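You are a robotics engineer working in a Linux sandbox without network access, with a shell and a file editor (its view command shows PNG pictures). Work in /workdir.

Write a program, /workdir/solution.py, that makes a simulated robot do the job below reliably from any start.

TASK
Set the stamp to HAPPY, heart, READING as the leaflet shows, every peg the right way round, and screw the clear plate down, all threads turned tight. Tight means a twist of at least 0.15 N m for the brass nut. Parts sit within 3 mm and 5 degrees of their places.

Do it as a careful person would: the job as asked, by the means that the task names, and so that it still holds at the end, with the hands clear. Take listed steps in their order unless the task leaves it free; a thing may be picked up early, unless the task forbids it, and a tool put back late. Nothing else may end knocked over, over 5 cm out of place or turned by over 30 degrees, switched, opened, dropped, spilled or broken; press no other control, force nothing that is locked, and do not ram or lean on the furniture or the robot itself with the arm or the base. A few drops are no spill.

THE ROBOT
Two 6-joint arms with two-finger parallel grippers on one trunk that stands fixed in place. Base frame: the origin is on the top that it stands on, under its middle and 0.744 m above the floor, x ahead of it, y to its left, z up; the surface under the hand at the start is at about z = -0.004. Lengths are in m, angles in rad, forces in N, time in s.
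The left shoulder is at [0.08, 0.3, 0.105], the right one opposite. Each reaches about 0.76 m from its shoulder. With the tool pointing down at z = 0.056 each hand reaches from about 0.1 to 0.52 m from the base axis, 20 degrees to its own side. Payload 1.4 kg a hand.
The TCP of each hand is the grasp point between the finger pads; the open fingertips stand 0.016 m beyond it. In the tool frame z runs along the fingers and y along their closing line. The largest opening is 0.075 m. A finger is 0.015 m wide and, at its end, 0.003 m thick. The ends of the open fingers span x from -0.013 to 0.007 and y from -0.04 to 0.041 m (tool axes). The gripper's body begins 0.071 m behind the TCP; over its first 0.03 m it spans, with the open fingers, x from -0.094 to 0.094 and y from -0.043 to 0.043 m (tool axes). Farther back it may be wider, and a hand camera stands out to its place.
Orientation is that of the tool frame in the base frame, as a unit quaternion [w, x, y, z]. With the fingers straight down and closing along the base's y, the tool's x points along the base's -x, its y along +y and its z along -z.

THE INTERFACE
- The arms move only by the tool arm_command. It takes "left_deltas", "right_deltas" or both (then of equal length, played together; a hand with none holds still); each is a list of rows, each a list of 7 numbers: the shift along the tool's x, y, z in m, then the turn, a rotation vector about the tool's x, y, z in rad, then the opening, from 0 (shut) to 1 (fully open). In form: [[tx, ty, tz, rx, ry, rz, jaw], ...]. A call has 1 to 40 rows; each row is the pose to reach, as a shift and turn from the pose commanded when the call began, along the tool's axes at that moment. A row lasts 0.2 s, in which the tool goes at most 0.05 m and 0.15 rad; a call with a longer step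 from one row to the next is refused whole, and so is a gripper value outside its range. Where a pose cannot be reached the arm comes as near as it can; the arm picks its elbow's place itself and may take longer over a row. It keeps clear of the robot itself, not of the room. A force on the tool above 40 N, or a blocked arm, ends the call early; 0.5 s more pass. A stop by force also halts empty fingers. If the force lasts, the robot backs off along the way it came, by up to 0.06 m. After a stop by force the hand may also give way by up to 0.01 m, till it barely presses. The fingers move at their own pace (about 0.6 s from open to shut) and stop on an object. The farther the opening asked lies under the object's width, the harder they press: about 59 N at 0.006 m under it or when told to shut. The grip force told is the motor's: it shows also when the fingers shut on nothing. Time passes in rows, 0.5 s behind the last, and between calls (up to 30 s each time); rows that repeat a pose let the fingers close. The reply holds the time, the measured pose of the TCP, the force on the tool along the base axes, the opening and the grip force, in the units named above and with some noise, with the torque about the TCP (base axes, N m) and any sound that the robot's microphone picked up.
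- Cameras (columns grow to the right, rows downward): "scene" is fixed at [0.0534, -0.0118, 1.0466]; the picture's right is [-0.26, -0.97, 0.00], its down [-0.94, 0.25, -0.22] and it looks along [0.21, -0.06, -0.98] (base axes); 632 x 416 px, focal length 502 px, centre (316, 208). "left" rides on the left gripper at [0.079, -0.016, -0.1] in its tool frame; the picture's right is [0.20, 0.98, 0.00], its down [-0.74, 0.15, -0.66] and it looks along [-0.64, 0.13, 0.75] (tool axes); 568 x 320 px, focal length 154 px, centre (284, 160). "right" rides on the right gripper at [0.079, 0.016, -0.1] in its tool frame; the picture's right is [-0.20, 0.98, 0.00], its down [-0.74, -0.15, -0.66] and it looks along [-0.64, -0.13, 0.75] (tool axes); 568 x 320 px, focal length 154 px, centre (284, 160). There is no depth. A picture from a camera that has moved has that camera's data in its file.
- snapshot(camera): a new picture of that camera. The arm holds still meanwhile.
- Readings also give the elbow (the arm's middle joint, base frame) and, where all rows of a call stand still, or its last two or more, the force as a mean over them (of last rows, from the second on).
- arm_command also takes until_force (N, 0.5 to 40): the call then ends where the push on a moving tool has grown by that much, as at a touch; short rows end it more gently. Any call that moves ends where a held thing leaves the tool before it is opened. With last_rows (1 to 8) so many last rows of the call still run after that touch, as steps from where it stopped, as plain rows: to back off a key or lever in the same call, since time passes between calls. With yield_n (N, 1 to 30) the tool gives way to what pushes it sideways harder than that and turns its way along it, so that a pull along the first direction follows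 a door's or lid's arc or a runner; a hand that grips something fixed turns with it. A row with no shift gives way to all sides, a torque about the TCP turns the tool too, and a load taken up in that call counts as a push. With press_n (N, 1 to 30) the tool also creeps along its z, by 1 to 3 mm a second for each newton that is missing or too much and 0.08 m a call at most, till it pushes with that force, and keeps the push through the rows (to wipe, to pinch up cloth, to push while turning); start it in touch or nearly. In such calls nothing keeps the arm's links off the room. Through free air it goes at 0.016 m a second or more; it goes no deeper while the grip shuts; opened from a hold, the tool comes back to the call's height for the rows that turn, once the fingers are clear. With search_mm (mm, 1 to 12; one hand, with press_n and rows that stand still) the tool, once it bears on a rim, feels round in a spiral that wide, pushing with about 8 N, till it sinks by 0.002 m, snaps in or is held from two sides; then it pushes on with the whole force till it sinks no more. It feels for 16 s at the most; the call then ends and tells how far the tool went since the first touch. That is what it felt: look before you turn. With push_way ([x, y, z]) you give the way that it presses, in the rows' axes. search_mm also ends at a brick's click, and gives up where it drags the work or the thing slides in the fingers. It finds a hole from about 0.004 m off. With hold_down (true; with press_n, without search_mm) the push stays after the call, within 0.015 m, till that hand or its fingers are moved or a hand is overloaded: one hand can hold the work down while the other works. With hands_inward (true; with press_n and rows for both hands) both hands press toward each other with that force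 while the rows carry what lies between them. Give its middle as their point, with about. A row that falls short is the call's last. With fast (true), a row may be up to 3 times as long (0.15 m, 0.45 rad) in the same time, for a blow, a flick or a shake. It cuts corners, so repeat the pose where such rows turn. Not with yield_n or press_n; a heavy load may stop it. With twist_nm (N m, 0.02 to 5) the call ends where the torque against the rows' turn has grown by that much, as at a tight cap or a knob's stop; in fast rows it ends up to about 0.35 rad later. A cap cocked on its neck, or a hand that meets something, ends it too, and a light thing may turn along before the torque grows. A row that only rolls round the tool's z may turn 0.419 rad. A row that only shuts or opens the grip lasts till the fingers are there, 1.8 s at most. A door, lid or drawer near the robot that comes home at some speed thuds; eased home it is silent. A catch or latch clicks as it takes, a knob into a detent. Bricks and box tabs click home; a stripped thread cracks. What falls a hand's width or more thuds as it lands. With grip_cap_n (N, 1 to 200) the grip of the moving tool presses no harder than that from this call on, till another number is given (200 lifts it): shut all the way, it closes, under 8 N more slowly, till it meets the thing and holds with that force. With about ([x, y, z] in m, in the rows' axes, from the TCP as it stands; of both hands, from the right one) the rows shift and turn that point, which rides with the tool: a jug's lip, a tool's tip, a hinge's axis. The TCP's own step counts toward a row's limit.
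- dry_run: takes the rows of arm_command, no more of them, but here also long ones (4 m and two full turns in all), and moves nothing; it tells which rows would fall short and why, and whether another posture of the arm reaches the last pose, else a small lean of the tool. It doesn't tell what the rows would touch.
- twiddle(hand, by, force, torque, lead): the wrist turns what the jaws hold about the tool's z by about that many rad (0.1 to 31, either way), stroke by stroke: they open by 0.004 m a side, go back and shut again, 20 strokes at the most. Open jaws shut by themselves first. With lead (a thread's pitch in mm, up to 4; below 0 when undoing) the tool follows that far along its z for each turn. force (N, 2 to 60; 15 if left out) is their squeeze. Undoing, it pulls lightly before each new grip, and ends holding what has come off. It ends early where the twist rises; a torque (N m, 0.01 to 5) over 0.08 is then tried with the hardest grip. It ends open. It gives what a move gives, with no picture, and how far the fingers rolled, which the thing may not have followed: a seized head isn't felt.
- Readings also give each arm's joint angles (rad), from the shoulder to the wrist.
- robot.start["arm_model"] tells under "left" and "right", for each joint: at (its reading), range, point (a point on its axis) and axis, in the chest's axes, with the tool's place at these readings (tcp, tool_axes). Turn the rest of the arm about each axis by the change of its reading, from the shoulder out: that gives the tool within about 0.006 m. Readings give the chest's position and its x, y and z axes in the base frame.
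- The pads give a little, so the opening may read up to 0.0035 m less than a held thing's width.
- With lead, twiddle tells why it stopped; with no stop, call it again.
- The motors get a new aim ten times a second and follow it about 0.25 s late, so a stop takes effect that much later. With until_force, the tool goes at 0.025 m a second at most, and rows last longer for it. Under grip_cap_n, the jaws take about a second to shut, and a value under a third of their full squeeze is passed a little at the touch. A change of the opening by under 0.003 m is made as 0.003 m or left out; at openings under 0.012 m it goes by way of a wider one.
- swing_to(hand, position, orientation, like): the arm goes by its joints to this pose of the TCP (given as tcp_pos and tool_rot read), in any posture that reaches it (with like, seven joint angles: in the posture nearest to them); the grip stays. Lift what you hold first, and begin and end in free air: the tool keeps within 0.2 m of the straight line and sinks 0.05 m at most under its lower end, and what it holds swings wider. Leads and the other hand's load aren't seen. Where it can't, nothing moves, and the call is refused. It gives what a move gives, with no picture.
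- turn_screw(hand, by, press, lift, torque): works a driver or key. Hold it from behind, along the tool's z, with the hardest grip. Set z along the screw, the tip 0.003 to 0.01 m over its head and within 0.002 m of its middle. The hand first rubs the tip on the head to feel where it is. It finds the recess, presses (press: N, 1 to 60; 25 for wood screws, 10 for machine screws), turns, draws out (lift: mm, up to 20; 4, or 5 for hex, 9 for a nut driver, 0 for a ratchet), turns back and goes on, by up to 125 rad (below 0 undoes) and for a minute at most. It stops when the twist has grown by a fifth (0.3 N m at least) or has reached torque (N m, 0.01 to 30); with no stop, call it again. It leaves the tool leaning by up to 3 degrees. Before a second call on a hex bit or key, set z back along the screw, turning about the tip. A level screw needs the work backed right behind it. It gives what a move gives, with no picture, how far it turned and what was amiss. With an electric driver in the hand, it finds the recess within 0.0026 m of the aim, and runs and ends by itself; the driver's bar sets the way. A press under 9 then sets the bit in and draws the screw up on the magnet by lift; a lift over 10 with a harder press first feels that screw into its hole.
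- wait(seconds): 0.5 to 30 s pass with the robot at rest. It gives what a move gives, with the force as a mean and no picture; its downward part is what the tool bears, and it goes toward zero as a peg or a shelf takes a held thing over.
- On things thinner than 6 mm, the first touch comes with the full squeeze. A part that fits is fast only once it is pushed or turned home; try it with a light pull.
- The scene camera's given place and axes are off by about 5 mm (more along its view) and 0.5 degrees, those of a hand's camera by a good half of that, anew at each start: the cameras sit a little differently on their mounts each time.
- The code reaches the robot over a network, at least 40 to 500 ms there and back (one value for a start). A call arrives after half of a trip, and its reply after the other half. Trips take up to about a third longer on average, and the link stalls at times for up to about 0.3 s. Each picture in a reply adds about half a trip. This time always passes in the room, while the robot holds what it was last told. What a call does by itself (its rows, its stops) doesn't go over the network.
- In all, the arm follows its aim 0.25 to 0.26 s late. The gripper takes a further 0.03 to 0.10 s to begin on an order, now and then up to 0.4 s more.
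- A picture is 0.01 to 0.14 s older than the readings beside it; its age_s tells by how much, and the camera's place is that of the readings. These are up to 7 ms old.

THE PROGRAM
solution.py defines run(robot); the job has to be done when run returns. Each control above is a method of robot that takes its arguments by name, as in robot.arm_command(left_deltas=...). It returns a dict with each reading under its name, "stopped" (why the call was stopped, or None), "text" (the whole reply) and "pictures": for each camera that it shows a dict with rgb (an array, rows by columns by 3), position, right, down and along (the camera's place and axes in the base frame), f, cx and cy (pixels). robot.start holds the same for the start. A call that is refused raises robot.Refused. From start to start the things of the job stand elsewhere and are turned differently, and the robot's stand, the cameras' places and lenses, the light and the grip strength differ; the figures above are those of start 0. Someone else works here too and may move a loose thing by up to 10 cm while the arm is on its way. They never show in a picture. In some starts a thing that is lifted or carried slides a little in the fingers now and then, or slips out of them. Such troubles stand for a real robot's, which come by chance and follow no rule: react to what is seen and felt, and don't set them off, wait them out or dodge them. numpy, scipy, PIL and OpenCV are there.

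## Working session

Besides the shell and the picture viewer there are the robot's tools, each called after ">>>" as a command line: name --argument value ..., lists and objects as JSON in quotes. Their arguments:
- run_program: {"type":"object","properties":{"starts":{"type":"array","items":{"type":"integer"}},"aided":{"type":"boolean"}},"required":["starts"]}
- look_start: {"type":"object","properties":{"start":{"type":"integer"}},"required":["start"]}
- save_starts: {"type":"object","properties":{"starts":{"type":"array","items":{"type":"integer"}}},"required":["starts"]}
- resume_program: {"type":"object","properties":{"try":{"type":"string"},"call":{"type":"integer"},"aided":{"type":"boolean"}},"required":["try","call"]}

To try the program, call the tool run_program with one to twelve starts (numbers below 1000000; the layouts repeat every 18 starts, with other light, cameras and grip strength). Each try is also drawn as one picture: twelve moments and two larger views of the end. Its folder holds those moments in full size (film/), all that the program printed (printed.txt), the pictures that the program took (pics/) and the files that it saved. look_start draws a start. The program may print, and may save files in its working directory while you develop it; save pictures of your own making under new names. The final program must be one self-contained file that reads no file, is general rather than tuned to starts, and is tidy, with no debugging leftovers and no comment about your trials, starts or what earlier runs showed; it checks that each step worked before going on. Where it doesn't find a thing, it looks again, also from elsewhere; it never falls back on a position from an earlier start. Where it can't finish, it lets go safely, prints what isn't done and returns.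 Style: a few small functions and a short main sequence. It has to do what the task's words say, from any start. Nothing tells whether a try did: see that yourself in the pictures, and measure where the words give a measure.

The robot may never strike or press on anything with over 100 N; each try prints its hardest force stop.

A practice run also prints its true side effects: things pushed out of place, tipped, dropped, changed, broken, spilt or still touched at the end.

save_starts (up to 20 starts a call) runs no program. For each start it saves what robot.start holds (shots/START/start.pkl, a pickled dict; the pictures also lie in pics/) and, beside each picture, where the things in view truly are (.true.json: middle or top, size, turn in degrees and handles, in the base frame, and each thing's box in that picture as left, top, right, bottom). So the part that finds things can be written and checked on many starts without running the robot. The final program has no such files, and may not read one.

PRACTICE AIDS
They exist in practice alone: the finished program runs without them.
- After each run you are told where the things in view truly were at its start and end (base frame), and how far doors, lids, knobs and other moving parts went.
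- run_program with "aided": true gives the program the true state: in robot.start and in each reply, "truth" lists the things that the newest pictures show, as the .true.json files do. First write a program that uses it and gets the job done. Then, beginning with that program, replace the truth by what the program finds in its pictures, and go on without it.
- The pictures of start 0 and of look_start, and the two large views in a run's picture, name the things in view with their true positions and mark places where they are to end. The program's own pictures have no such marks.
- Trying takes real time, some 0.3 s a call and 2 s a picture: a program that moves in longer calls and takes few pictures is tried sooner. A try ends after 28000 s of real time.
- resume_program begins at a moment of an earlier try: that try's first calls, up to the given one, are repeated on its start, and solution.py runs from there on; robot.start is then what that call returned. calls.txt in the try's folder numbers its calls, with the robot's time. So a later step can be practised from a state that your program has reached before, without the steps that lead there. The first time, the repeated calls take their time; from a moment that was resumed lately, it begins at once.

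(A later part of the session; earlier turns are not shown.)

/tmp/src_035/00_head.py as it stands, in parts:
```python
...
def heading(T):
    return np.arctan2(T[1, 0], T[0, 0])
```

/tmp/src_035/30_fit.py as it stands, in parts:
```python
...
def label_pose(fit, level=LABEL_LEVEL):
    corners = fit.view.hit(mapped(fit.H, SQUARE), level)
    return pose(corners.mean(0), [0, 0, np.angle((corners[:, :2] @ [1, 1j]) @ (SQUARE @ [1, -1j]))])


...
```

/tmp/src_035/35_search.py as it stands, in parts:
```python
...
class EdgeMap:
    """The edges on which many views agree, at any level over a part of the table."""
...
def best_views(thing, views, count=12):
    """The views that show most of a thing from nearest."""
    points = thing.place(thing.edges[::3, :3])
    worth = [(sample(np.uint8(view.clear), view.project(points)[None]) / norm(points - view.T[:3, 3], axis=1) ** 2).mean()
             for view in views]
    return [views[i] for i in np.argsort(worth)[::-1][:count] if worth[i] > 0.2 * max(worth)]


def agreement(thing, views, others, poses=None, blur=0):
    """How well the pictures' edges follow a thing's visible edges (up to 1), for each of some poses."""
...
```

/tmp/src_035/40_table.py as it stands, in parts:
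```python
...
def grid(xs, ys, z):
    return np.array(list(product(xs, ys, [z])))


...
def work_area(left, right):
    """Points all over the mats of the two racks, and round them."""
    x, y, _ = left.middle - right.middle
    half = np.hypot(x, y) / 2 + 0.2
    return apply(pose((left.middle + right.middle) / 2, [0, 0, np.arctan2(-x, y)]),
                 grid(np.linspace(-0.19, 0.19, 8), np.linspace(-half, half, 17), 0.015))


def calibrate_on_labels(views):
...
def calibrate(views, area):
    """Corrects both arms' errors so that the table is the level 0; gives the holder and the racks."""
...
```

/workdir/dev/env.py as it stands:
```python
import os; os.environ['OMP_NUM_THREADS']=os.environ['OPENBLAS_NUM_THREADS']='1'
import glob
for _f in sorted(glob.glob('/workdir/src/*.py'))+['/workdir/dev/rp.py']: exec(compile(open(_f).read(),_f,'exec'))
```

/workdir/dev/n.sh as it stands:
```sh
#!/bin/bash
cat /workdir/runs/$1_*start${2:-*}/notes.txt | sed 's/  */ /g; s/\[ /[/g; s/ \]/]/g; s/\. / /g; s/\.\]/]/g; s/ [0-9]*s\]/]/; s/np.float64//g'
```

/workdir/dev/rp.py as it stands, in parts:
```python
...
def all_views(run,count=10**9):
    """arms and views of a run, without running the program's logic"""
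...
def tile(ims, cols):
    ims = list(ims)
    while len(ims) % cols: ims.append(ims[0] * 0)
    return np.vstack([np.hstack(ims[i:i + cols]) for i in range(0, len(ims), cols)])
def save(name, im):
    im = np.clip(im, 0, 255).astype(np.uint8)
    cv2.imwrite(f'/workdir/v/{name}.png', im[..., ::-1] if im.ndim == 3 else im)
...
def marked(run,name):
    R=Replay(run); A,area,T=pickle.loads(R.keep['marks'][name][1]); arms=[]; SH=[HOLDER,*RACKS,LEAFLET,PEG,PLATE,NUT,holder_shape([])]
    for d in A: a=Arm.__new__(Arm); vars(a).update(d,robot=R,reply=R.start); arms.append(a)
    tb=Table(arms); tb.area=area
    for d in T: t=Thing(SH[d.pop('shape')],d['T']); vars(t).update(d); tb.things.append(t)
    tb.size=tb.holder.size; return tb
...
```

>>> run_program --starts '[108,109,111,113,114,116,117,121,122,124]'

```text
start 108: the program ran to its end; ended at 3008 s after 1228 calls; force stops 0; side effects: none; picture: runs/038_start108/film.png
truly, at the start (base frame, m): stamp holder middle [0.287, -0.06, 0.029], turned 13.0 degrees; letter a peg middle [0.314, 0.251, 0.024], turned -86.0 degrees; letter a peg middle [0.295, 0.087, 0.005], turned -176.0 degrees; letter d peg middle [0.269, 0.248, 0.024], turned -86.0 degrees; letter e peg middle [0.257, 0.045, 0.005], turned -117.0 degrees; letter g peg middle [0.274, 0.165, 0.024], turned -86.0 degrees; letter h peg middle [0.156, 0.23, 0.024], turned -80.0 degrees; letter i peg middle [0.191, 0.277, 0.024], turned 23.0 degrees; letter n peg middle [0.388, -0.192, 0.024], turned -81.0 degrees; letter p peg middle [0.456, -0.317, 0.024], turned -155.0 degrees; letter p peg middle [0.34, -0.166, 0.024], turned -76.0 degrees; letter r peg middle [0.35, -0.24, 0.024], turned -81.0 degrees; letter y peg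 middle [0.26, -0.265, 0.024], turned 176.0 degrees; heart peg middle [0.312, -0.288, 0.024], turned -81.0 degrees; press plate middle [0.268, 0.332, 0.03], turned 4.0 degrees; brass nut middle [0.469, -0.199, 0.009], turned 0.0 degrees
truly, at the end (base frame, m): stamp holder middle [0.285, -0.062, 0.029], turned 13.0 degrees; letter a peg middle [0.251, -0.051, 0.02], turned 13.0 degrees; letter a peg middle [0.269, -0.084, 0.019], turned 13.0 degrees; letter d peg middle [0.289, -0.08, 0.019], turned 13.0 degrees; letter e peg middle [0.249, -0.089, 0.02], turned 13.0 degrees; letter g peg middle [0.35, -0.066, 0.019], turned 13.0 degrees; letter h peg middle [0.23, -0.055, 0.02], turned -167.0 degrees; letter i peg middle [0.31, -0.075, 0.019], turned 13.0 degrees; letter n peg middle [0.33, -0.071, 0.019], turned 13.0 degrees; letter p peg middle [0.271, -0.046, 0.02], turned 13.0 degrees; letter p peg middle [0.291, -0.041, 0.02], turned 13.0 degrees; letter r peg middle [0.229, -0.094, 0.02], turned 13.0 degrees; letter y peg middle [0.311, -0.037, 0.02], turned 13.0 degrees; heart peg middle [0.331, -0.032, 0.02], turned 13.0 degrees; press plate middle [0.285, -0.061, 0.057], turned -167.0 degrees; brass nut middle [0.198, -0.082, 0.055], turned -116.0 degrees
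The stamp is set and screwed down.

start 109: the program ran to its end; ended at 2378 s after 961 calls; force stops 0; side effects: none; picture: runs/038_start109/film.png
truly, at the start (base frame, m): stamp holder middle [0.286, 0.042, 0.025], turned 180.0 degrees; letter a peg middle [0.347, 0.283, 0.02], turned -89.0 degrees; letter a peg middle [0.348, 0.244, 0.02], turned -89.0 degrees; letter d peg middle [0.304, 0.282, 0.02], turned -89.0 degrees; letter e peg middle [0.336, 0.145, 0.002], turned 113.0 degrees; letter g peg middle [0.306, 0.204, 0.02], turned -89.0 degrees; letter h peg middle [0.261, 0.281, 0.02], turned -89.0 degrees; letter i peg middle [0.181, 0.207, 0.014], turned -88.0 degrees; letter n peg middle [0.385, -0.131, 0.014], turned -76.0 degrees; letter p peg middle [0.381, -0.298, 0.02], turned -77.0 degrees; letter p peg middle [0.318, -0.178, 0.02], turned -88.0 degrees; letter r peg middle [0.319, -0.217, 0.02], turned -88.0 degrees; letter y peg middle [0.24, -0.255, 0.02], turned -125.0 degrees; heart peg middle [0.224, -0.212, 0.02], turned 25.0 degrees; press plate middle [0.418, 0.31, 0.014], turned -95.0 degrees; brass nut middle [0.238, -0.352, 0.006], turned -119.0 degrees
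truly, at the end (base frame, m): stamp holder middle [0.291, 0.038, 0.025], turned -178.0 degrees; letter a peg middle [0.32, 0.021, 0.016], turned -179.0 degrees; letter a peg middle [0.31, 0.056, 0.016], turned -179.0 degrees; letter d peg middle [0.29, 0.055, 0.016], turned -178.0 degrees; letter e peg middle [0.329, 0.057, 0.016], turned -178.0 degrees; letter g peg middle [0.232, 0.054, 0.015], turned -179.0 degrees; letter h peg middle [0.34, 0.022, 0.016], turned -178.0 degrees; letter i peg middle [0.271, 0.055, 0.016], turned 2.0 degrees; letter n peg middle [0.251, 0.054, 0.015], turned -178.0 degrees; letter p peg middle [0.301, 0.02, 0.016], turned -179.0 degrees; letter p peg middle [0.281, 0.02, 0.016], turned -179.0 degrees; letter r peg middle [0.349, 0.057, 0.016], turned -179.0 degrees; letter y peg middle [0.262, 0.019, 0.016], turned -178.0 degrees; heart peg middle [0.242, 0.019, 0.016], turned -178.0 degrees; press plate middle [0.29, 0.038, 0.051], turned 1.0 degrees; brass nut middle [0.375, 0.04, 0.049], turned 95.0 degrees
The stamp is set and screwed down.

start 111: the program ran to its end; ended at 2586 s after 1081 calls; force stops 0; side effects: none; picture: runs/038_start111/film.png
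truly, at the start (base frame, m): stamp holder middle [0.373, -0.073, 0.023], turned -44.0 degrees; letter a peg middle [0.35, 0.234, 0.019], turned -86.0 degrees; letter a peg middle [0.352, 0.196, 0.019], turned -86.0 degrees; letter d peg middle [0.308, 0.231, 0.019], turned -86.0 degrees; letter e peg middle [0.311, 0.193, 0.019], turned -86.0 degrees; letter g peg middle [0.313, 0.155, 0.019], turned -86.0 degrees; letter h peg middle [0.238, 0.222, 0.019], turned -88.0 degrees; letter i peg middle [0.162, 0.203, 0.001], turned 66.0 degrees; letter n peg middle [0.361, -0.256, 0.019], turned -98.0 degrees; letter p peg middle [0.371, -0.39, 0.019], turned -145.0 degrees; letter p peg middle [0.32, -0.251, 0.019], turned -98.0 degrees; letter r peg middle [0.315, -0.288, 0.019], turned -98.0 degrees; letter y peg middle [0.274, -0.283, 0.019], turned -98.0 degrees; heart peg middle [0.228, -0.285, 0.019], turned -91.0 degrees; press plate middle [0.291, 0.354, 0.017], turned -23.0 degrees; brass nut middle [0.231, -0.395, 0.005], turned 158.0 degrees
truly, at the end (base frame, m): stamp holder middle [0.365, -0.068, 0.023], turned -47.0 degrees; letter a peg middle [0.358, -0.036, 0.015], turned -47.0 degrees; letter a peg middle [0.34, -0.066, 0.015], turned -47.0 degrees; letter d peg middle [0.353, -0.08, 0.015], turned -47.0 degrees; letter e peg middle [0.327, -0.052, 0.015], turned -48.0 degrees; letter g peg middle [0.391, -0.121, 0.015], turned -47.0 degrees; letter h peg middle [0.345, -0.023, 0.015], turned -47.0 degrees; letter i peg middle [0.365, -0.094, 0.015], turned 133.0 degrees; letter n peg middle [0.378, -0.108, 0.015], turned -47.0 degrees; letter p peg middle [0.384, -0.064, 0.015], turned -47.0 degrees; letter p peg middle [0.371, -0.05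, 0.015], turned -47.0 degrees; letter r peg middle [0.314, -0.038, 0.015], turned -48.0 degrees; letter y peg middle [0.396, -0.078, 0.015], turned -47.0 degrees; heart peg middle [0.41, -0.091, 0.015], turned -47.0 degrees; press plate middle [0.365, -0.068, 0.049], turned -47.0 degrees; brass nut middle [0.31, -0.009, 0.047], turned 115.0 degrees
The stamp is set and screwed down.

start 113: the program ran to its end; ended at 3096 s after 1193 calls; force stops 0; side effects: none; picture: runs/038_start113/film.png
truly, at the start (base frame, m): stamp holder middle [0.291, -0.028, 0.022], turned -172.0 degrees; letter a peg middle [0.323, 0.229, 0.017], turned -83.0 degrees; letter a peg middle [0.328, 0.192, 0.017], turned -83.0 degrees; letter d peg middle [0.282, 0.224, 0.017], turned -83.0 degrees; letter e peg middle [0.291, 0.089, 0.011], turned -123.0 degrees; letter g peg middle [0.291, 0.149, 0.017], turned -83.0 degrees; letter h peg middle [0.142, 0.197, 0.011], turned -93.0 degrees; letter i peg middle [0.251, 0.093, 0.011], turned -80.0 degrees; letter n peg middle [0.402, -0.206, 0.017], turned 16.0 degrees; letter p peg middle [0.386, -0.312, 0.017], turned -82.0 degrees; letter p peg middle [0.334, -0.244, 0.017], turned -82.0 degrees; letter r peg middle [0.339, -0.281, 0.017], turned -82.0 degrees; letter y peg middle [0.22, -0.178, 0.011], turned 115.0 degrees; heart peg middle [0.236, -0.282, 0.017], turned 56.0 degrees; press plate middle [0.277, 0.3, 0.023], turned 7.0 degrees; brass nut middle [0.266, -0.378, 0.004], turned -136.0 degrees
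truly, at the end (base frame, m): stamp holder middle [0.289, -0.029, 0.022], turned -171.0 degrees; letter a peg middle [0.32, -0.041, 0.013], turned -171.0 degrees; letter d peg middle [0.287, -0.012, 0.013], turned -171.0 degrees; letter g peg middle [0.231, -0.021, 0.013], turned -171.0 degrees; letter h peg middle [0.339, -0.038, 0.013], turned -171.0 degrees; letter i peg middle [0.268, -0.015, 0.013], turned 9.0 degrees; letter n peg middle [0.249, -0.018, 0.013], turned 9.0 degrees; letter p peg middle [0.283, -0.047, 0.013], turned -171.0 degrees; letter p peg middle [0.301, -0.044, 0.013], turned -171.0 degrees; letter y peg middle [0.264, -0.05, 0.013], turned -171.0 degrees; heart peg middle [0.245, -0.053, 0.013], turned -171.0 degrees; press plate middle [0.29, -0.029, 0.047], turned -171.0 degrees; brass nut middle [0.37, -0.016, 0.045], turned -69.0 degrees; brass nut middle [0.209, -0.042, 0.045], turned -79.0 degrees; yellow t-shirt middle [0.184, 0.538, 0.023], its own corners (two of the hem, then the upper outer ends) [[0.199, 0.46, -0.007], [0.182, 0.531, -0.007], [0.276, 0.599, -0.008], [0.115, 0.474, -0.008]], the middle of its top edge [0.196, 0.624, -0.004], 20% lying open; tea towel middle [0.382, -0.65, 0.008], its own corners [[0.271, -0.706, -0.008], [0.353, -0.647, -0.008], [0.467, -0.702, -0.008], [0.342, -0.551, -0.008]], 24% lying open
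The stamp is set and screwed down.

start 114: the program ran to its end; ended at 3191 s after 1308 calls; force stops 0; side effects: none; picture: runs/038_start114/film.png
truly, at the start (base frame, m): stamp holder middle [0.394, -0.293, 0.026], turned 160.0 degrees; letter a peg middle [0.368, -0.035, 0.02], turned -79.0 degrees; letter a peg middle [0.376, -0.075, 0.02], turned -79.0 degrees; letter d peg middle [0.324, -0.044, 0.02], turned -79.0 degrees; letter e peg middle [0.36, -0.194, 0.002], turned 72.0 degrees; letter g peg middle [0.34, -0.124, 0.02], turned -79.0 degrees; letter h peg middle [0.236, -0.037, 0.02], turned 48.0 degrees; letter i peg middle [0.289, -0.093, 0.02], turned -79.0 degrees; letter n peg middle [0.447, -0.427, 0.002], turned 103.0 degrees; letter p peg middle [0.486, -0.571, 0.02], turned -75.0 degrees; letter p peg middle [0.422, -0.503, 0.02], turned -75.0 degrees; letter r peg middle [0.432, -0.543, 0.02], turned -75.0 degrees; letter y peg middle [0.344, -0.572, 0.02], turned -99.0 degrees; heart peg middle [0.289, -0.587, 0.002], turned 172.0 degrees; press plate middle [0.313, 0.038, 0.027], turned 11.0 degrees; brass nut middle [0.538, -0.515, 0.006], turned -122.0 degrees
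truly, at the end (base frame, m): stamp holder middle [0.394, -0.295, 0.026], turned 160.0 degrees; letter a peg middle [0.416, -0.322, 0.016], turned 160.0 degrees; letter a peg middle [0.419, -0.285, 0.016], turned 161.0 degrees; letter d peg middle [0.4, -0.278, 0.016], turned 160.0 degrees; letter e peg middle [0.36, -0.194, 0.002], turned 72.0 degrees; letter g peg middle [0.343, -0.257, 0.016], turned 160.0 degrees; letter h peg middle [0.436, -0.329, 0.016], turned 161.0 degrees; letter i peg middle [0.381, -0.27, 0.016], turned 160.0 degrees; letter n peg middle [0.447, -0.427, 0.002], turned 103.0 degrees; letter p peg middle [0.486, -0.571, 0.02], turned -75.0 degrees; letter p peg middle [0.422, -0.503, 0.02], turned -75.0 degrees; letter r peg middle [0.432, -0.543, 0.02], turned -75.0 degrees; letter y peg middle [0.344, -0.572, 0.02], turned -99.0 degrees; heart peg middle [0.289, -0.587, 0.002], turned 172.0 degrees; press plate middle [0.313, 0.038, 0.027], turned 11.0 degrees; brass nut middle [0.538, -0.515, 0.006], turned -122.0 degrees
Setback: no peg with the P was found within reach.
Setback: no peg with the P was found within reach.
Setback: no peg with the P was found within reach.
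Setback: no peg with the P was found within reach.
Setback: no peg with the P was found within reach.
Setback: no peg with the P was found within reach.
Setback: no peg with the P was found within reach.
Setback: no peg with the P was found within reach.
Setback: no peg with the P was found within reach.
Not done: setting the pegs, putting the plate on, screwing the nuts down.

start 116: the program ran to its end; ended at 2564 s after 1045 calls; force stops 0; side effects: none; picture: runs/038_start116/film.png
truly, at the start (base frame, m): stamp holder middle [0.386, 0.05, 0.024], turned -177.0 degrees; letter a peg middle [0.45, 0.249, 0.019], turned -107.0 degrees; letter a peg middle [0.438, 0.21, 0.019], turned -107.0 degrees; letter d peg middle [0.407, 0.262, 0.019], turned -107.0 degrees; letter e peg middle [0.396, 0.223, 0.019], turned -107.0 degrees; letter g peg middle [0.396, 0.118, 0.0], turned 71.0 degrees; letter h peg middle [0.291, 0.291, 0.019], turned -54.0 degrees; letter i peg middle [0.292, 0.247, 0.019], turned -114.0 degrees; letter n peg middle [0.394, -0.189, 0.019], turned -145.0 degrees; letter p peg middle [0.331, -0.281, 0.019], turned -107.0 degrees; letter p peg middle [0.312, -0.191, 0.019], turned -107.0 degrees; letter r peg middle [0.3, -0.23, 0.019], turned -107.0 degrees; letter y peg middle [0.212, -0.072, 0.013], turned 75.0 degrees; heart peg middle [0.215, -0.204, 0.019], turned 118.0 degrees; press plate middle [0.492, 0.35, 0.024], turned -39.0 degrees; brass nut middle [0.327, -0.341, 0.005], turned -10.0 degrees
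truly, at the end (base frame, m): stamp holder middle [0.387, 0.049, 0.024], turned -176.0 degrees; letter a peg middle [0.406, 0.068, 0.015], turned -176.0 degrees; letter a peg middle [0.418, 0.033, 0.015], turned -177.0 degrees; letter d peg middle [0.386, 0.067, 0.015], turned -176.0 degrees; letter e peg middle [0.426, 0.07, 0.015], turned -176.0 degrees; letter g peg middle [0.326, 0.063, 0.015], turned -177.0 degrees; letter h peg middle [0.438, 0.034, 0.015], turned 3.0 degrees; letter i peg middle [0.365, 0.066, 0.015], turned 4.0 degrees; letter n peg middle [0.346, 0.064, 0.015], turned -177.0 degrees; letter p peg middle [0.398, 0.032, 0.015], turned -177.0 degrees; letter p peg middle [0.378, 0.03, 0.015], turned -177.0 degrees; letter r peg middle [0.446, 0.071, 0.015], turned -176.0 degrees; letter y peg middle [0.358, 0.029, 0.015], turned -177.0 degrees; heart peg middle [0.338, 0.028, 0.015], turned -177.0 degrees; press plate middle [0.387, 0.048, 0.051], turned 3.0 degrees; brass nut middle [0.474, 0.054, 0.049], turned -75.0 degrees
The stamp is set and screwed down.

start 117: the program ran to its end; ended at 3251 s after 1431 calls; force stops 0; side effects: none; picture: runs/038_start117/film.png
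truly, at the start (base frame, m): stamp holder middle [0.332, 0.012, 0.025], turned 15.0 degrees; letter a peg middle [0.411, 0.238, 0.02], turned -97.0 degrees; letter a peg middle [0.407, 0.201, 0.02], turned -97.0 degrees; letter d peg middle [0.37, 0.243, 0.02], turned -97.0 degrees; letter e peg middle [0.366, 0.206, 0.02], turned -97.0 degrees; letter g peg middle [0.351, 0.093, 0.003], turned -170.0 degrees; letter h peg middle [0.285, 0.243, 0.02], turned -2.0 degrees; letter i peg middle [0.232, 0.246, 0.014], turned -3.0 degrees; letter n peg middle [0.347, -0.218, 0.02], turned -97.0 degrees; letter p peg middle [0.338, -0.291, 0.02], turned -97.0 degrees; letter p peg middle [0.307, -0.213, 0.02], turned -97.0 degrees; letter r peg middle [0.302, -0.25, 0.02], turned -97.0 degrees; letter y peg middle [0.226, -0.152, 0.014], turned 12.0 degrees; heart peg middle [0.125, -0.231, 0.014], turned 43.0 degrees; press plate middle [0.453, 0.36, 0.019], turned -165.0 degrees; brass nut middle [0.296, -0.323, 0.007], turned -82.0 degrees
truly, at the end (base frame, m): stamp holder middle [0.337, 0.007, 0.025], turned 16.0 degrees; letter a peg middle [0.324, -0.014, 0.016], turned 16.0 degrees; letter d peg middle [0.342, -0.009, 0.016], turned 16.0 degrees; letter g peg middle [0.395, 0.006, 0.016], turned 16.0 degrees; letter i peg middle [0.36, -0.004, 0.016], turned -164.0 degrees; letter n peg middle [0.377, 0.001, 0.016], turned -164.0 degrees; letter p peg middle [0.342, 0.026, 0.016], turned 15.0 degrees; letter p peg middle [0.324, 0.02, 0.016], turned 15.0 degrees; letter y peg middle [0.36, 0.031, 0.016], turned 15.0 degrees; heart peg middle [0.378, 0.036, 0.016], turned 16.0 degrees; press plate middle [0.337, 0.008, 0.049], turned -164.0 degrees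; brass nut middle [0.415, 0.029, 0.047], turned -160.0 degrees; tea towel middle [0.257, -0.622, 0.012], its own corners [[0.136, -0.649, -0.004], [0.23, -0.612, -0.004], [0.327, -0.693, -0.004], [0.243, -0.517, -0.004]], 24% lying open; yellow t-shirt middle [0.358, 0.578, 0.027], its own corners (two of the hem, then the upper outer ends) [[0.353, 0.499, -0.004], [0.354, 0.572, -0.004], [0.462, 0.615, -0.004], [0.275, 0.533, -0.004]], the middle of its top edge [0.391, 0.658, 0.0], 20% lying open; letter s peg middle [0.297, -0.287, 0.02], turned -97.0 degrees; letter board middle [0.301, -0.292, 0.003], turned -97.0 degrees
Setback: the heart is no longer where it was.
The stamp is set and screwed down.

start 121: the program ran to its end; ended at 2735 s after 1195 calls; force stops 0; side effects: none; picture: runs/038_start121/film.png
truly, at the start (base frame, m): stamp holder middle [0.347, -0.036, 0.026], turned -62.0 degrees; letter a peg middle [0.345, 0.253, 0.021], turned -84.0 degrees; letter a peg middle [0.348, 0.214, 0.021], turned -84.0 degrees; letter d peg middle [0.302, 0.248, 0.021], turned -84.0 degrees; letter e peg middle [0.306, 0.21, 0.021], turned -84.0 degrees; letter g peg middle [0.369, 0.105, 0.003], turned 113.0 degrees; letter i peg middle [0.184, 0.145, 0.015], turned 111.0 degrees; letter n peg middle [0.395, -0.151, 0.003], turned -71.0 degrees; letter p peg middle [0.407, -0.321, 0.021], turned 48.0 degrees; letter p peg middle [0.35, -0.215, 0.021], turned -84.0 degrees; letter r peg middle [0.354, -0.253, 0.021], turned -84.0 degrees; letter y peg middle [0.218, -0.168, 0.015], turned -122.0 degrees; heart peg middle [0.316, -0.297, 0.021], turned -84.0 degrees; press plate middle [0.299, 0.327, 0.027], turned 6.0 degrees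; brass nut middle [0.371, -0.398, 0.007], turned 2.0 degrees; brass nut middle [0.473, -0.236, 0.007], turned -121.0 degrees
truly, at the end (base frame, m): stamp holder middle [0.346, -0.038, 0.026], turned -64.0 degrees; letter a peg middle [0.322, -0.028, 0.017], turned -64.0 degrees; letter d peg middle [0.33, -0.046, 0.017], turned -64.0 degrees; letter e peg middle [0.313, -0.011, 0.017], turned -64.0 degrees; letter g peg middle [0.355, -0.098, 0.017], turned -64.0 degrees; letter h peg middle [0.34, 0.013, 0.017], turned 116.0 degrees; letter i peg middle [0.339, -0.063, 0.017], turned -64.0 degrees; letter n peg middle [0.347, -0.081, 0.017], turned 116.0 degrees; letter r peg middle [0.305, 0.007, 0.017], turned -64.0 degrees; press plate middle [0.346, -0.038, 0.052], turned -64.0 degrees; brass nut middle [0.309, 0.037, 0.05], turned 170.0 degrees; brass nut middle [0.382, -0.114, 0.05], turned -162.0 degrees; yellow t-shirt middle [0.225, 0.577, 0.026], its own corners (two of the hem, then the upper outer ends) [[0.237, 0.499, -0.004], [0.222, 0.57, -0.004], [0.318, 0.636, -0.004], [0.154, 0.515, -0.004]], the middle of its top edge [0.239, 0.663, 0.0], 20% lying open; tea towel middle [0.388, -0.616, 0.012], its own corners [[0.276, -0.669, -0.005], [0.359, -0.612, -0.004], [0.472, -0.67, -0.005], [0.351, -0.516, -0.005]], 24% lying open; letter s peg middle [0.358, -0.292, 0.021], turned -84.0 degrees; letter board middle [0.364, -0.296, 0.003], turned -84.0 degrees
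The stamp is set and screwed down.

start 122: the program ran to its end; ended at 2236 s after 900 calls; force stops 0; side effects: none; picture: runs/038_start122/film.png
truly, at the start (base frame, m): stamp holder middle [0.245, 0.055, 0.032], turned 108.0 degrees; letter a peg middle [0.331, 0.329, 0.027], turned -93.0 degrees; letter a peg middle [0.329, 0.286, 0.027], turned -93.0 degrees; letter d peg middle [0.284, 0.332, 0.027], turned -93.0 degrees; letter e peg middle [0.377, 0.217, 0.027], turned -96.0 degrees; letter g peg middle [0.279, 0.246, 0.027], turned -93.0 degrees; letter h peg middle [0.236, 0.334, 0.027], turned -93.0 degrees; letter i peg middle [0.189, 0.333, 0.027], turned -2.0 degrees; letter n peg middle [0.313, -0.128, 0.027], turned -95.0 degrees; letter p peg middle [0.383, -0.269, 0.027], turned 60.0 degrees; letter p peg middle [0.335, -0.065, 0.007], turned -50.0 degrees; letter r peg middle [0.262, -0.167, 0.027], turned -95.0 degrees; letter y peg middle [0.215, -0.163, 0.027], turned -95.0 degrees; heart peg middle [0.211, -0.206, 0.027], turned -95.0 degrees; press plate middle [0.271, 0.426, 0.033], turned -17.0 degrees; brass nut middle [0.281, -0.286, 0.012], turned -5.0 degrees
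truly, at the end (base frame, m): stamp holder middle [0.241, 0.056, 0.032], turned 109.0 degrees; letter a peg middle [0.233, 0.02, 0.022], turned 109.0 degrees; letter g peg middle [0.238, 0.124, 0.022], turned 108.0 degrees; letter h peg middle [0.24, -0.001, 0.022], turned 108.0 degrees; letter p peg middle [0.226, 0.04, 0.022], turned 109.0 degrees; letter p peg middle [0.219, 0.06, 0.022], turned 109.0 degrees; letter y peg middle [0.212, 0.08, 0.022], turned 109.0 degrees; heart peg middle [0.205, 0.101, 0.022], turned 109.0 degrees; press plate middle [0.241, 0.056, 0.061], turned -71.0 degrees; brass nut middle [0.271, -0.031, 0.059], turned 160.0 degrees; brass nut middle [0.211, 0.144, 0.059], turned 45.0 degrees; tea towel middle [0.238, -0.535, 0.015], its own corners [[0.12, -0.571, -0.002], [0.211, -0.527, -0.001], [0.313, -0.601, -0.002], [0.217, -0.431, -0.002]], 24% lying open; yellow t-shirt middle [0.258, 0.669, 0.029], its own corners (two of the hem, then the upper outer ends) [[0.258, 0.59, -0.001], [0.253, 0.662, -0.001], [0.359, 0.713, -0.001], [0.178, 0.618, -0.001]], the middle of its top edge [0.285, 0.751, 0.003], 20% lying open; letter board middle [0.289, 0.337, 0.007], turned -93.0 degrees; letter k peg middle [0.232, 0.248, 0.027], turned -93.0 degrees; letter b peg middle [0.326, 0.243, 0.027], turned -93.0 degrees
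The stamp is set and screwed down.

start 124: the program ran to its end; ended at 2859 s after 1145 calls; force stops 0; side effects: none; picture: runs/038_start124/film.png
truly, at the start (base frame, m): stamp holder middle [0.349, 0.054, 0.03], turned 135.0 degrees; letter a peg middle [0.418, 0.282, 0.025], turned -100.0 degrees; letter a peg middle [0.412, 0.245, 0.025], turned -100.0 degrees; letter d peg middle [0.377, 0.289, 0.025], turned -100.0 degrees; letter e peg middle [0.371, 0.252, 0.025], turned -100.0 degrees; letter g peg middle [0.345, 0.171, 0.019], turned 175.0 degrees; letter h peg middle [0.292, 0.315, 0.025], turned -45.0 degrees; letter i peg middle [0.33, 0.259, 0.025], turned -100.0 degrees; letter n peg middle [0.347, -0.105, 0.008], turned -31.0 degrees; letter p peg middle [0.357, -0.228, 0.025], turned -151.0 degrees; letter p peg middle [0.292, -0.16, 0.025], turned -103.0 degrees; letter r peg middle [0.283, -0.196, 0.025], turned -103.0 degrees; letter y peg middle [0.211, -0.155, 0.025], turned -166.0 degrees; heart peg middle [0.172, -0.196, 0.025], turned -135.0 degrees; press plate middle [0.374, 0.4, 0.028], turned 14.0 degrees; brass nut middle [0.258, -0.323, 0.012], turned 78.0 degrees
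truly, at the end (base frame, m): stamp holder middle [0.349, 0.056, 0.03], turned 133.0 degrees; letter a peg middle [0.356, 0.024, 0.021], turned 133.0 degrees; letter g peg middle [0.323, 0.108, 0.021], turned 133.0 degrees; letter h peg middle [0.369, 0.01, 0.021], turned -46.0 degrees; letter p peg middle [0.33, 0.051, 0.021], turned 134.0 degrees; letter p peg middle [0.343, 0.037, 0.021], turned 134.0 degrees; letter r peg middle [0.4, 0.027, 0.021], turned 133.0 degrees; letter y peg middle [0.317, 0.065, 0.021], turned 133.0 degrees; heart peg middle [0.304, 0.078, 0.021], turned 133.0 degrees; press plate middle [0.349, 0.056, 0.055], turned -47.0 degrees; brass nut middle [0.404, -0.003, 0.053], turned 61.0 degrees; brass nut middle [0.293, 0.115, 0.053], turned -120.0 degrees; tea towel middle [0.23, -0.567, 0.017], its own corners [[0.108, -0.589, 0.001], [0.203, -0.556, 0.001], [0.296, -0.642, 0.001], [0.221, -0.461, 0.001]], 24% lying open; yellow t-shirt middle [0.391, 0.626, 0.032], its own corners (two of the hem, then the upper outer ends) [[0.382, 0.547, 0.001], [0.386, 0.62, 0.001], [0.496, 0.658, 0.001], [0.305, 0.585, 0.001]], the middle of its top edge [0.427, 0.705, 0.005], 20% lying open; letter board middle [0.383, 0.293, 0.008], turned -100.0 degrees; letter board middle [0.278, -0.238, 0.008], turned -103.0 degrees
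The stamp is set and screwed down.
```

```bash
cd /workdir/dev && ./n.sh 038 114 | grep -E 'plan|MARK|rejected|SETBACK' | head -30 | cut -c1-130; python3 - <<'E'
from env import *
tb=marked('038_start114','survey1')
for t in tb.things: print(t.name,t.T[:3,3].round(3),np.degrees(heading(t.T)).round(),round(t.T[2,2],2),round(t.size,3),t.seated)
print(tb.area.min(0),tb.area.max(0))
E
```

```text
[139] rejected peg 0.41 [0.3737 -0.0577 0.0469] least taken 0.9
[139] rejected plate 0.37 [0.3198 0.0216 0.0309] least taken 0.91
[139] rejected nut 0.0 [0.357 -0.2033 0.0171] least taken 9
[139] rejected peg 0.41 [0.3737 -0.0577 0.0469] least taken 0.9
[139] rejected nut 0.14 [0.1486 0.193 0.0096] least taken 9
[139] rejected peg 0.61 [0.3576 -0.206 0.0162] least taken 0.9
[177] rejected peg 0.41 [0.2803 -0.1362 0.0471] least taken 0.92
[177] rejected plate 0.31 [0.3914 -0.2971 0.047] least taken 0.92
[177] rejected nut 0.0 [0.3569 -0.2032 0.0171] least taken 9
[177] rejected peg 0.41 [0.2803 -0.1362 0.0471] least taken 0.92
[177] rejected nut 0.19 [0.1624 0.1962 0.0118] least taken 9
[177] rejected peg 0.59 [0.3576 -0.2059 0.0167] least taken 0.92
[177] MARK survey0
[177] plan H right cost 0.0 0.0 tilt 0.0 True
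[200] plan A right cost 0.06 0.56 tilt -15.0 True
[222] plan A right cost 0.0 0.0 tilt 0.0 True
[243] plan D right cost 0.0 0.3 tilt 0.0 True
[264] plan I right cost 0.0 0.3 tilt 0.0 True
[285] plan G right cost 0.01 0.01 tilt 0.0 True
[306] SETBACK no peg with the P was found within reach
[392] rejected peg 0.46 [0.3814 -0.2733 0.0644] least taken 0.91
[392] rejected plate 0.44 [0.3715 -0.0579 0.042] least taken 0.98
[392] rejected nut 0.0 [0.3987 -0.2808 0.0493] least taken 9
[392] rejected peg 0.46 [0.3814 -0.2733 0.0644] least taken 0.91
[392] rejected nut 0.15 [0.19 0.1945 0.016] least taken 9
[392] rejected peg 0.61 [0.3577 -0.2059 0.0157] least taken 0.91
[432] rejected peg 0.37 [0.3649 -0.2644 0.0446] least taken 0.94
[432] rejected plate 0.6 [0.382 -0.2733 0.0441] least taken 0.99
[432] rejected nut 0.0 [0.3579 -0.2035 0.0163] least taken 9
[432] rejected peg 0.37 [0.3649 -0.2644 0.0446] least taken 0.94
holder [ 0.395 -0.295  0.022] 160.0 1.0 0.988 False
rack [ 0.333 -0.084  0.016] -79.0 1.0 0.992 False
rack [ 0.333 -0.084  0.016] -79.0 1.0 0.988 False
I [ 0.382 -0.271  0.044] -20.0 1.0 0.988 True
H [ 0.437 -0.329  0.044] 160.0 1.0 0.988 True
D [ 0.402 -0.278  0.044] 160.0 1.0 0.988 True
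A [ 0.418 -0.322  0.044] 160.0 1.0 0.988 True
A [ 0.421 -0.285  0.044] 160.0 1.0 0.988 True
G [ 0.344 -0.257  0.044] 160.0 1.0 0.988 True
leaflet [ 0.552 -0.235  0.   ] 7.0 0.44 1.0 False
K [ 0.297 -0.133  0.048] -78.0 1.0 0.988 False
B [ 0.385 -0.115  0.048] -79.0 1.0 0.988 False
plate [0.314 0.038 0.046] 12.0 1.0 0.988 False
[ 0.0518 -0.3205  0.026 ] [0.5671 0.1424 0.026 ]
```

View /workdir/runs/038_start114/film.png

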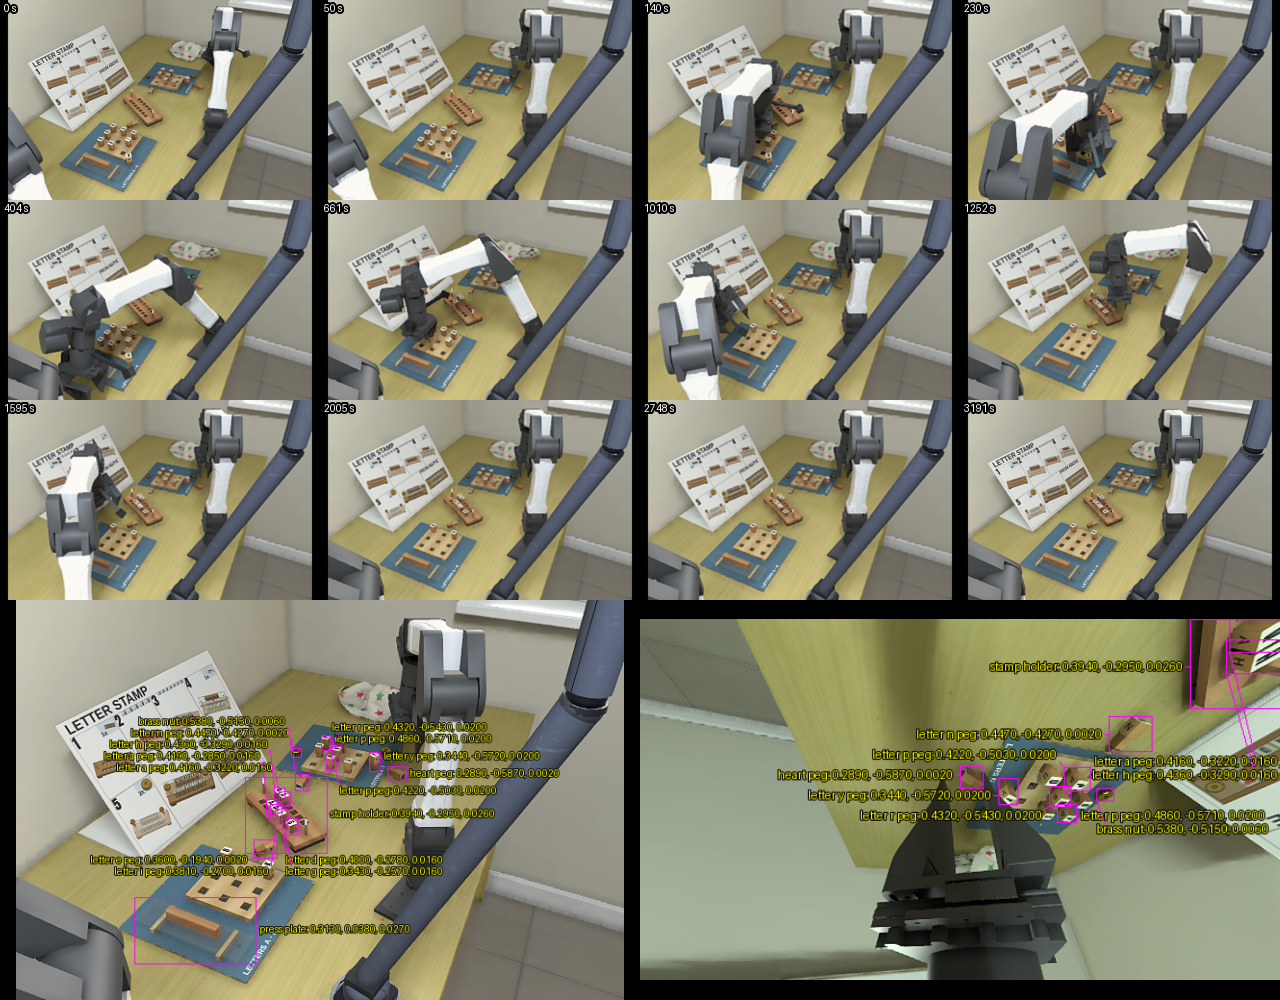

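```bash
cd /workdir/dev && sed -n 1,82p ../src/35_search.py; cat > q8.py <<'E'
from env import *
def note(*a): pass
_find=EdgeMap.find
def find(s,shape,size,rest,count,turns):
    r=_find(s,shape,size,rest,max(count,5),turns); print(' ',shape.name,[(round(float(a),2),*T[:2,3].round(3).tolist(),round(np.degrees(heading(T)))) for a,T in r[:5]]); return r[:count]
EdgeMap.find=find
R,arms,V=all_views(sys.argv[1],62)
area=grid(np.linspace(0.1,0.55,9),np.linspace(-0.65,0.65,25),0.025)
pegs,_=calibrate_on_labels(V[:20]); print([p.name for p in pegs])
fx=calibrate(V[:36],area); print([(t.T[:3,3].round(3),round(float(agreement(t,best_views(t,V[:36]),[])[0]),2)) for t in fx])
area=work_area(*fx[1:]); fx=calibrate(V,area); print([(t.T[:3,3].round(3),round(float(agreement(t,best_views(t,V),[])[0]),2)) for t in fx])
E
python3 q8.py 038_start114
```

```text
# ---------------------------------------------------------------- searching for shapes

def slopes_of(image):
    gx, gy = (cv2.Sobel(image, cv2.CV_32F, *order, scale=0.125) for order in ((1, 0), (0, 1)))
    return [cv2.transform(a * b, np.ones((1, 3))) for a, b in ((gx, gx), (gx, gy), (gy, gy))]


def edge_field(image, grain):
    """Each pixel's edge direction, by its doubled angle; all edges well above the grain count alike."""
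    xx, xy, yy = slopes_of(image)
    return np.dstack([yy - xx, -2 * xy]) / (xx + yy + 6 * grain + 6)[..., None]


def doubled(directions):
    x, y = directions[..., 0], directions[..., 1]
    return np.stack([x * x - y * y, 2 * x * y], -1) / (x * x + y * y + 1e-18)[..., None]


class EdgeMap:
    """The edges on which many views agree, at any level over a part of the table."""

    CELL = 1.25 * MM

    def __init__(self, views, low, high):
        self.low, self.size = np.array(low[:2]), np.int32(np.subtract(high, low)[:2] / self.CELL) // 2 * 2
        self.layers, self.levels, self.explained = [], {}, -1
        spots = (np.mgrid[:440, :440].T - 220) * self.CELL
        for view in views:
            corner, height = pose([*view.T[:2, 3] + spots[0, 0], 0.02]), view.T[2, 3] - 0.02
            weight = view.from_above(np.uint8(view.clear), corner, self.CELL, 440)
            weight = np.float32(weight * height / (height ** 2 + (spots ** 2).sum(2)) ** 2)[..., None]
            field = edge_field(view.from_above(view.soft(), corner, self.CELL, 440), view.grain)
            self.layers.append((view.T[:3, 3], np.int16(20 * np.dstack([field * weight, weight]))))

    def at(self, millimetres):
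        if millimetres not in self.levels:
            total = np.zeros((*self.size[::-1], 3), np.float32)
            for eye, layer in self.layers:
                scale = (eye[2] - millimetres * MM) / (eye[2] - 0.02)
                corner = (eye[:2] - self.low) / self.CELL - 220 * scale
                total += cv2.warpAffine(layer, np.c_[scale * np.eye(2), corner], self.size)
            self.levels[millimetres] = np.int8(np.rint(120 * total[..., :2] / (total[..., 2:] + 800)))
        return self.levels[millimetres] * np.float32(self.explained < (millimetres - 3) * MM) / 120

    def explain(self, things):
        """Leaves out the edges that these things account for."""
        spots = self.low + np.mgrid[:self.size[0], :self.size[1]].T * self.CELL
        self.explained = Relief(things).at(spots, 2)[..., None]

    def find(self, shape, size, rest, count, turns):
        """The likeliest poses of a shape that rests as given, at any place and turned by up to so many turns."""
        thing = Thing(shape, rest, size)
        points, along = thing.place(thing.edges[:, :3]), thing.edges[:, 3:] @ rest[:3, :3].T
        into, half = blocks_of([thing])
        covered = (abs(apply(into, points + [0, 0, 5 * MM])) < half[:, None] + MM).all(-1).any(0)
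        points, along = (part[~covered & (abs(along[:, 2]) < 0.95)] for part in (points, along))
        radius, level = norm(points[:, :2], axis=1).max(), np.median(points[:, 2]) / MM
        levels = round(level) + 3 * np.int32(np.round((points[:, 2] / MM - level) / 3))
        shrink = 2 if radius > 0.08 else 1
        cell, (columns, rows) = self.CELL * shrink, self.size // shrink
        rim, best, which = int(radius / cell) + 2, np.float32(0), 0
        fields = {level: [np.pad(cv2.resize(part, (columns, rows), interpolation=cv2.INTER_AREA), rim)
                          for part in cv2.split(self.at(level))] for level in set(levels)}
        for angle in np.arange(0, 2 * np.pi * turns, 1.5 * cell / radius):
            score, T = np.zeros((rows, columns), np.float32), turned("z", angle)
            for (x, y, _), weights, level in zip(np.int32(apply(T, points) / cell + rim + 0.5), doubled(apply(T, along)), levels):
                for part, weight in zip(fields[level], weights):
                    cv2.scaleAdd(part[y:y + rows, x:x + columns], weight / len(points), score, score)
            best, which = np.maximum(score, best), np.where(score > best, angle, which)
        found = sorted(peaks(best, 0.1, 11), key=lambda at: -best[tuple(at)])[:count]
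        first = self.low + (cell - self.CELL) / 2
        return [(best[y, x], pose([*first + np.array([x, y]) * cell, 0], [0, 0, which[y, x]]) @ rest) for y, x in found]


def best_views(thing, views, count=12):
    """The views that show most of a thing from nearest."""
    points = thing.place(thing.edges[::3, :3])
    worth = [(sample(np.uint8(view.clear), view.project(points)[None]) / norm(points - view.T[:3, 3], axis=1) ** 2).mean()
             for view in views]
    return [views[i] for i in np.argsort(worth)[::-1][:count] if worth[i] > 0.2 * max(worth)]


['I', 'K', 'H', 'G', 'A', 'D', 'A', 'B']
  holder [(0.47, 0.393, -0.292, 161), (0.21, 0.406, -0.259, -19), (0.2, 0.383, -0.327, -19), (0.19, 0.388, -0.252, -19), (0.14, 0.353, -0.042, 102)]
  rack [(0.61, 0.333, -0.084, -78), (0.35, 0.288, -0.094, -78), (0.33, 0.386, -0.072, -78), (0.3, 0.328, -0.052, -78), (0.27, 0.166, 0.501, -170)]
[(array([ 0.394, -0.293,  0.022]), 0.7), (array([ 0.333, -0.084,  0.017]), 0.63), (array([ 0.286, -0.094,  0.016]), 0.43)]
  holder [(0.49, 0.395, -0.292, 160), (0.22, 0.407, -0.26, -20), (0.2, 0.387, -0.252, -20), (0.16, 0.425, -0.265, -18), (0.15, 0.362, -0.32, -20)]
  rack [(0.59, 0.332, -0.085, -78), (0.34, 0.327, -0.052, -78), (0.33, 0.385, -0.072, -78), (0.32, 0.302, -0.09, -78), (0.32, 0.287, -0.095, -78)]
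[(array([ 0.395, -0.293,  0.022]), 0.71), (array([ 0.327, -0.054,  0.017]), 0.4), (array([ 0.334, -0.084,  0.016]), 0.63)]
```

```bash
cd /workdir/dev && cat > q9.py <<'E'
from env import *
R,arms,V=all_views(sys.argv[1],20)
for v in V: print(v.arm.side,v.T[:3,3].round(2),[(l.name,*label_pose(l)[:2,3].round(2).tolist()) for l in v.labels][:7])
save('a',tile([cv2.resize(v.rgb,(500,282)) for v in V[10:19]],3))
E
python3 q9.py 038_start114; sed -n '/^def upright_labels/,/^def glyph/p' ../src/25_labels.py
```

```text
left [0.2  0.54 0.2 ] []
left [0.12 0.44 0.25] []
left [0.31 0.33 0.18] []
left [0.18 0.29 0.25] []
left [0.22 0.32 0.16] []
left [0.28 0.07 0.19] [('B', 0.39, -0.12), ('A', 0.38, -0.08), ('A', 0.37, -0.04)]
left [ 0.23 -0.03  0.18] [('I', 0.35, -0.14), ('K', 0.3, -0.13), ('G', 0.35, -0.13), ('B', 0.39, -0.12), ('I', 0.29, -0.09), ('A', 0.38, -0.08), ('D', 0.33, -0.05)]
left [ 0.11 -0.06  0.19] [('I', 0.3, -0.1), ('H', 0.24, -0.04)]
left [ 0.34 -0.02  0.21] [('K', 0.29, -0.14), ('G', 0.34, -0.13), ('K', 0.38, -0.12), ('I', 0.29, -0.1), ('H', 0.24, -0.04)]
left [0.45 0.44 0.21] []
right [ 0.22 -0.52  0.17] [('B', 0.45, -0.58), ('Y', 0.35, -0.57), ('N', 0.44, -0.54), ('R', 0.38, -0.51)]
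right [ 0.31 -0.28  0.23] []
right [ 0.12 -0.16  0.23] [('Y', 0.18, 0.0)]
right [ 0.22 -0.12  0.17] [('K', 0.3, -0.13), ('G', 0.35, -0.12), ('B', 0.39, -0.11), ('I', 0.29, -0.09), ('A', 0.38, -0.07), ('D', 0.33, -0.04), ('A', 0.37, -0.03)]
right [ 0.11 -0.16  0.18] [('K', 0.31, -0.13), ('I', 0.3, -0.09), ('H', 0.24, -0.03)]
right [0.15 0.09 0.26] [('K', 0.3, -0.14), ('G', 0.35, -0.13), ('N', 0.39, -0.12), ('I', 0.3, -0.09), ('A', 0.39, -0.08), ('O', 0.33, -0.04), ('H', 0.24, -0.04)]
right [ 0.41 -0.05  0.18] [('H', 0.23, -0.04)]
right [0.3  0.07 0.21] []
right [ 0.4  -0.17  0.2 ] [('K', 0.29, -0.13), ('G', 0.34, -0.12), ('B', 0.38, -0.12), ('I', 0.29, -0.09), ('A', 0.37, -0.08), ('D', 0.32, -0.04), ('A', 0.37, -0.04)]
right [ 0.29 -0.41  0.19] []
def upright_labels(view, cell=1.4 * MM):
    """Reads all labels that face up in a picture."""
    corner = pose([*view.T[:2, 3] - 186 * cell, LABEL_LEVEL])
    flat = view.from_above(view.white, corner, cell, 372)
    patterns = label_patterns(cell)
    match = np.array([cv2.matchTemplate(flat, pattern, cv2.TM_CCOEFF_NORMED) for *_, pattern in patterns])
    fits = []
    for y, x in peaks(match.max(0), 0.5, 9):
        name, angle, _ = patterns[match[:, y, x].argmax()]
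        T = corner @ pose([(x + 8) * cell, (y + 8) * cell, 0], [0, 0, angle])
        fits.append(read_label(view, view.plane(T, 17 * MM), name))
    return list(filter(None, fits))


def peaks(score, least, apart):
    return np.argwhere((score > least) & (score == cv2.dilate(score, np.ones((apart, apart)))))


def glyph_scores(peg, views, others):
```

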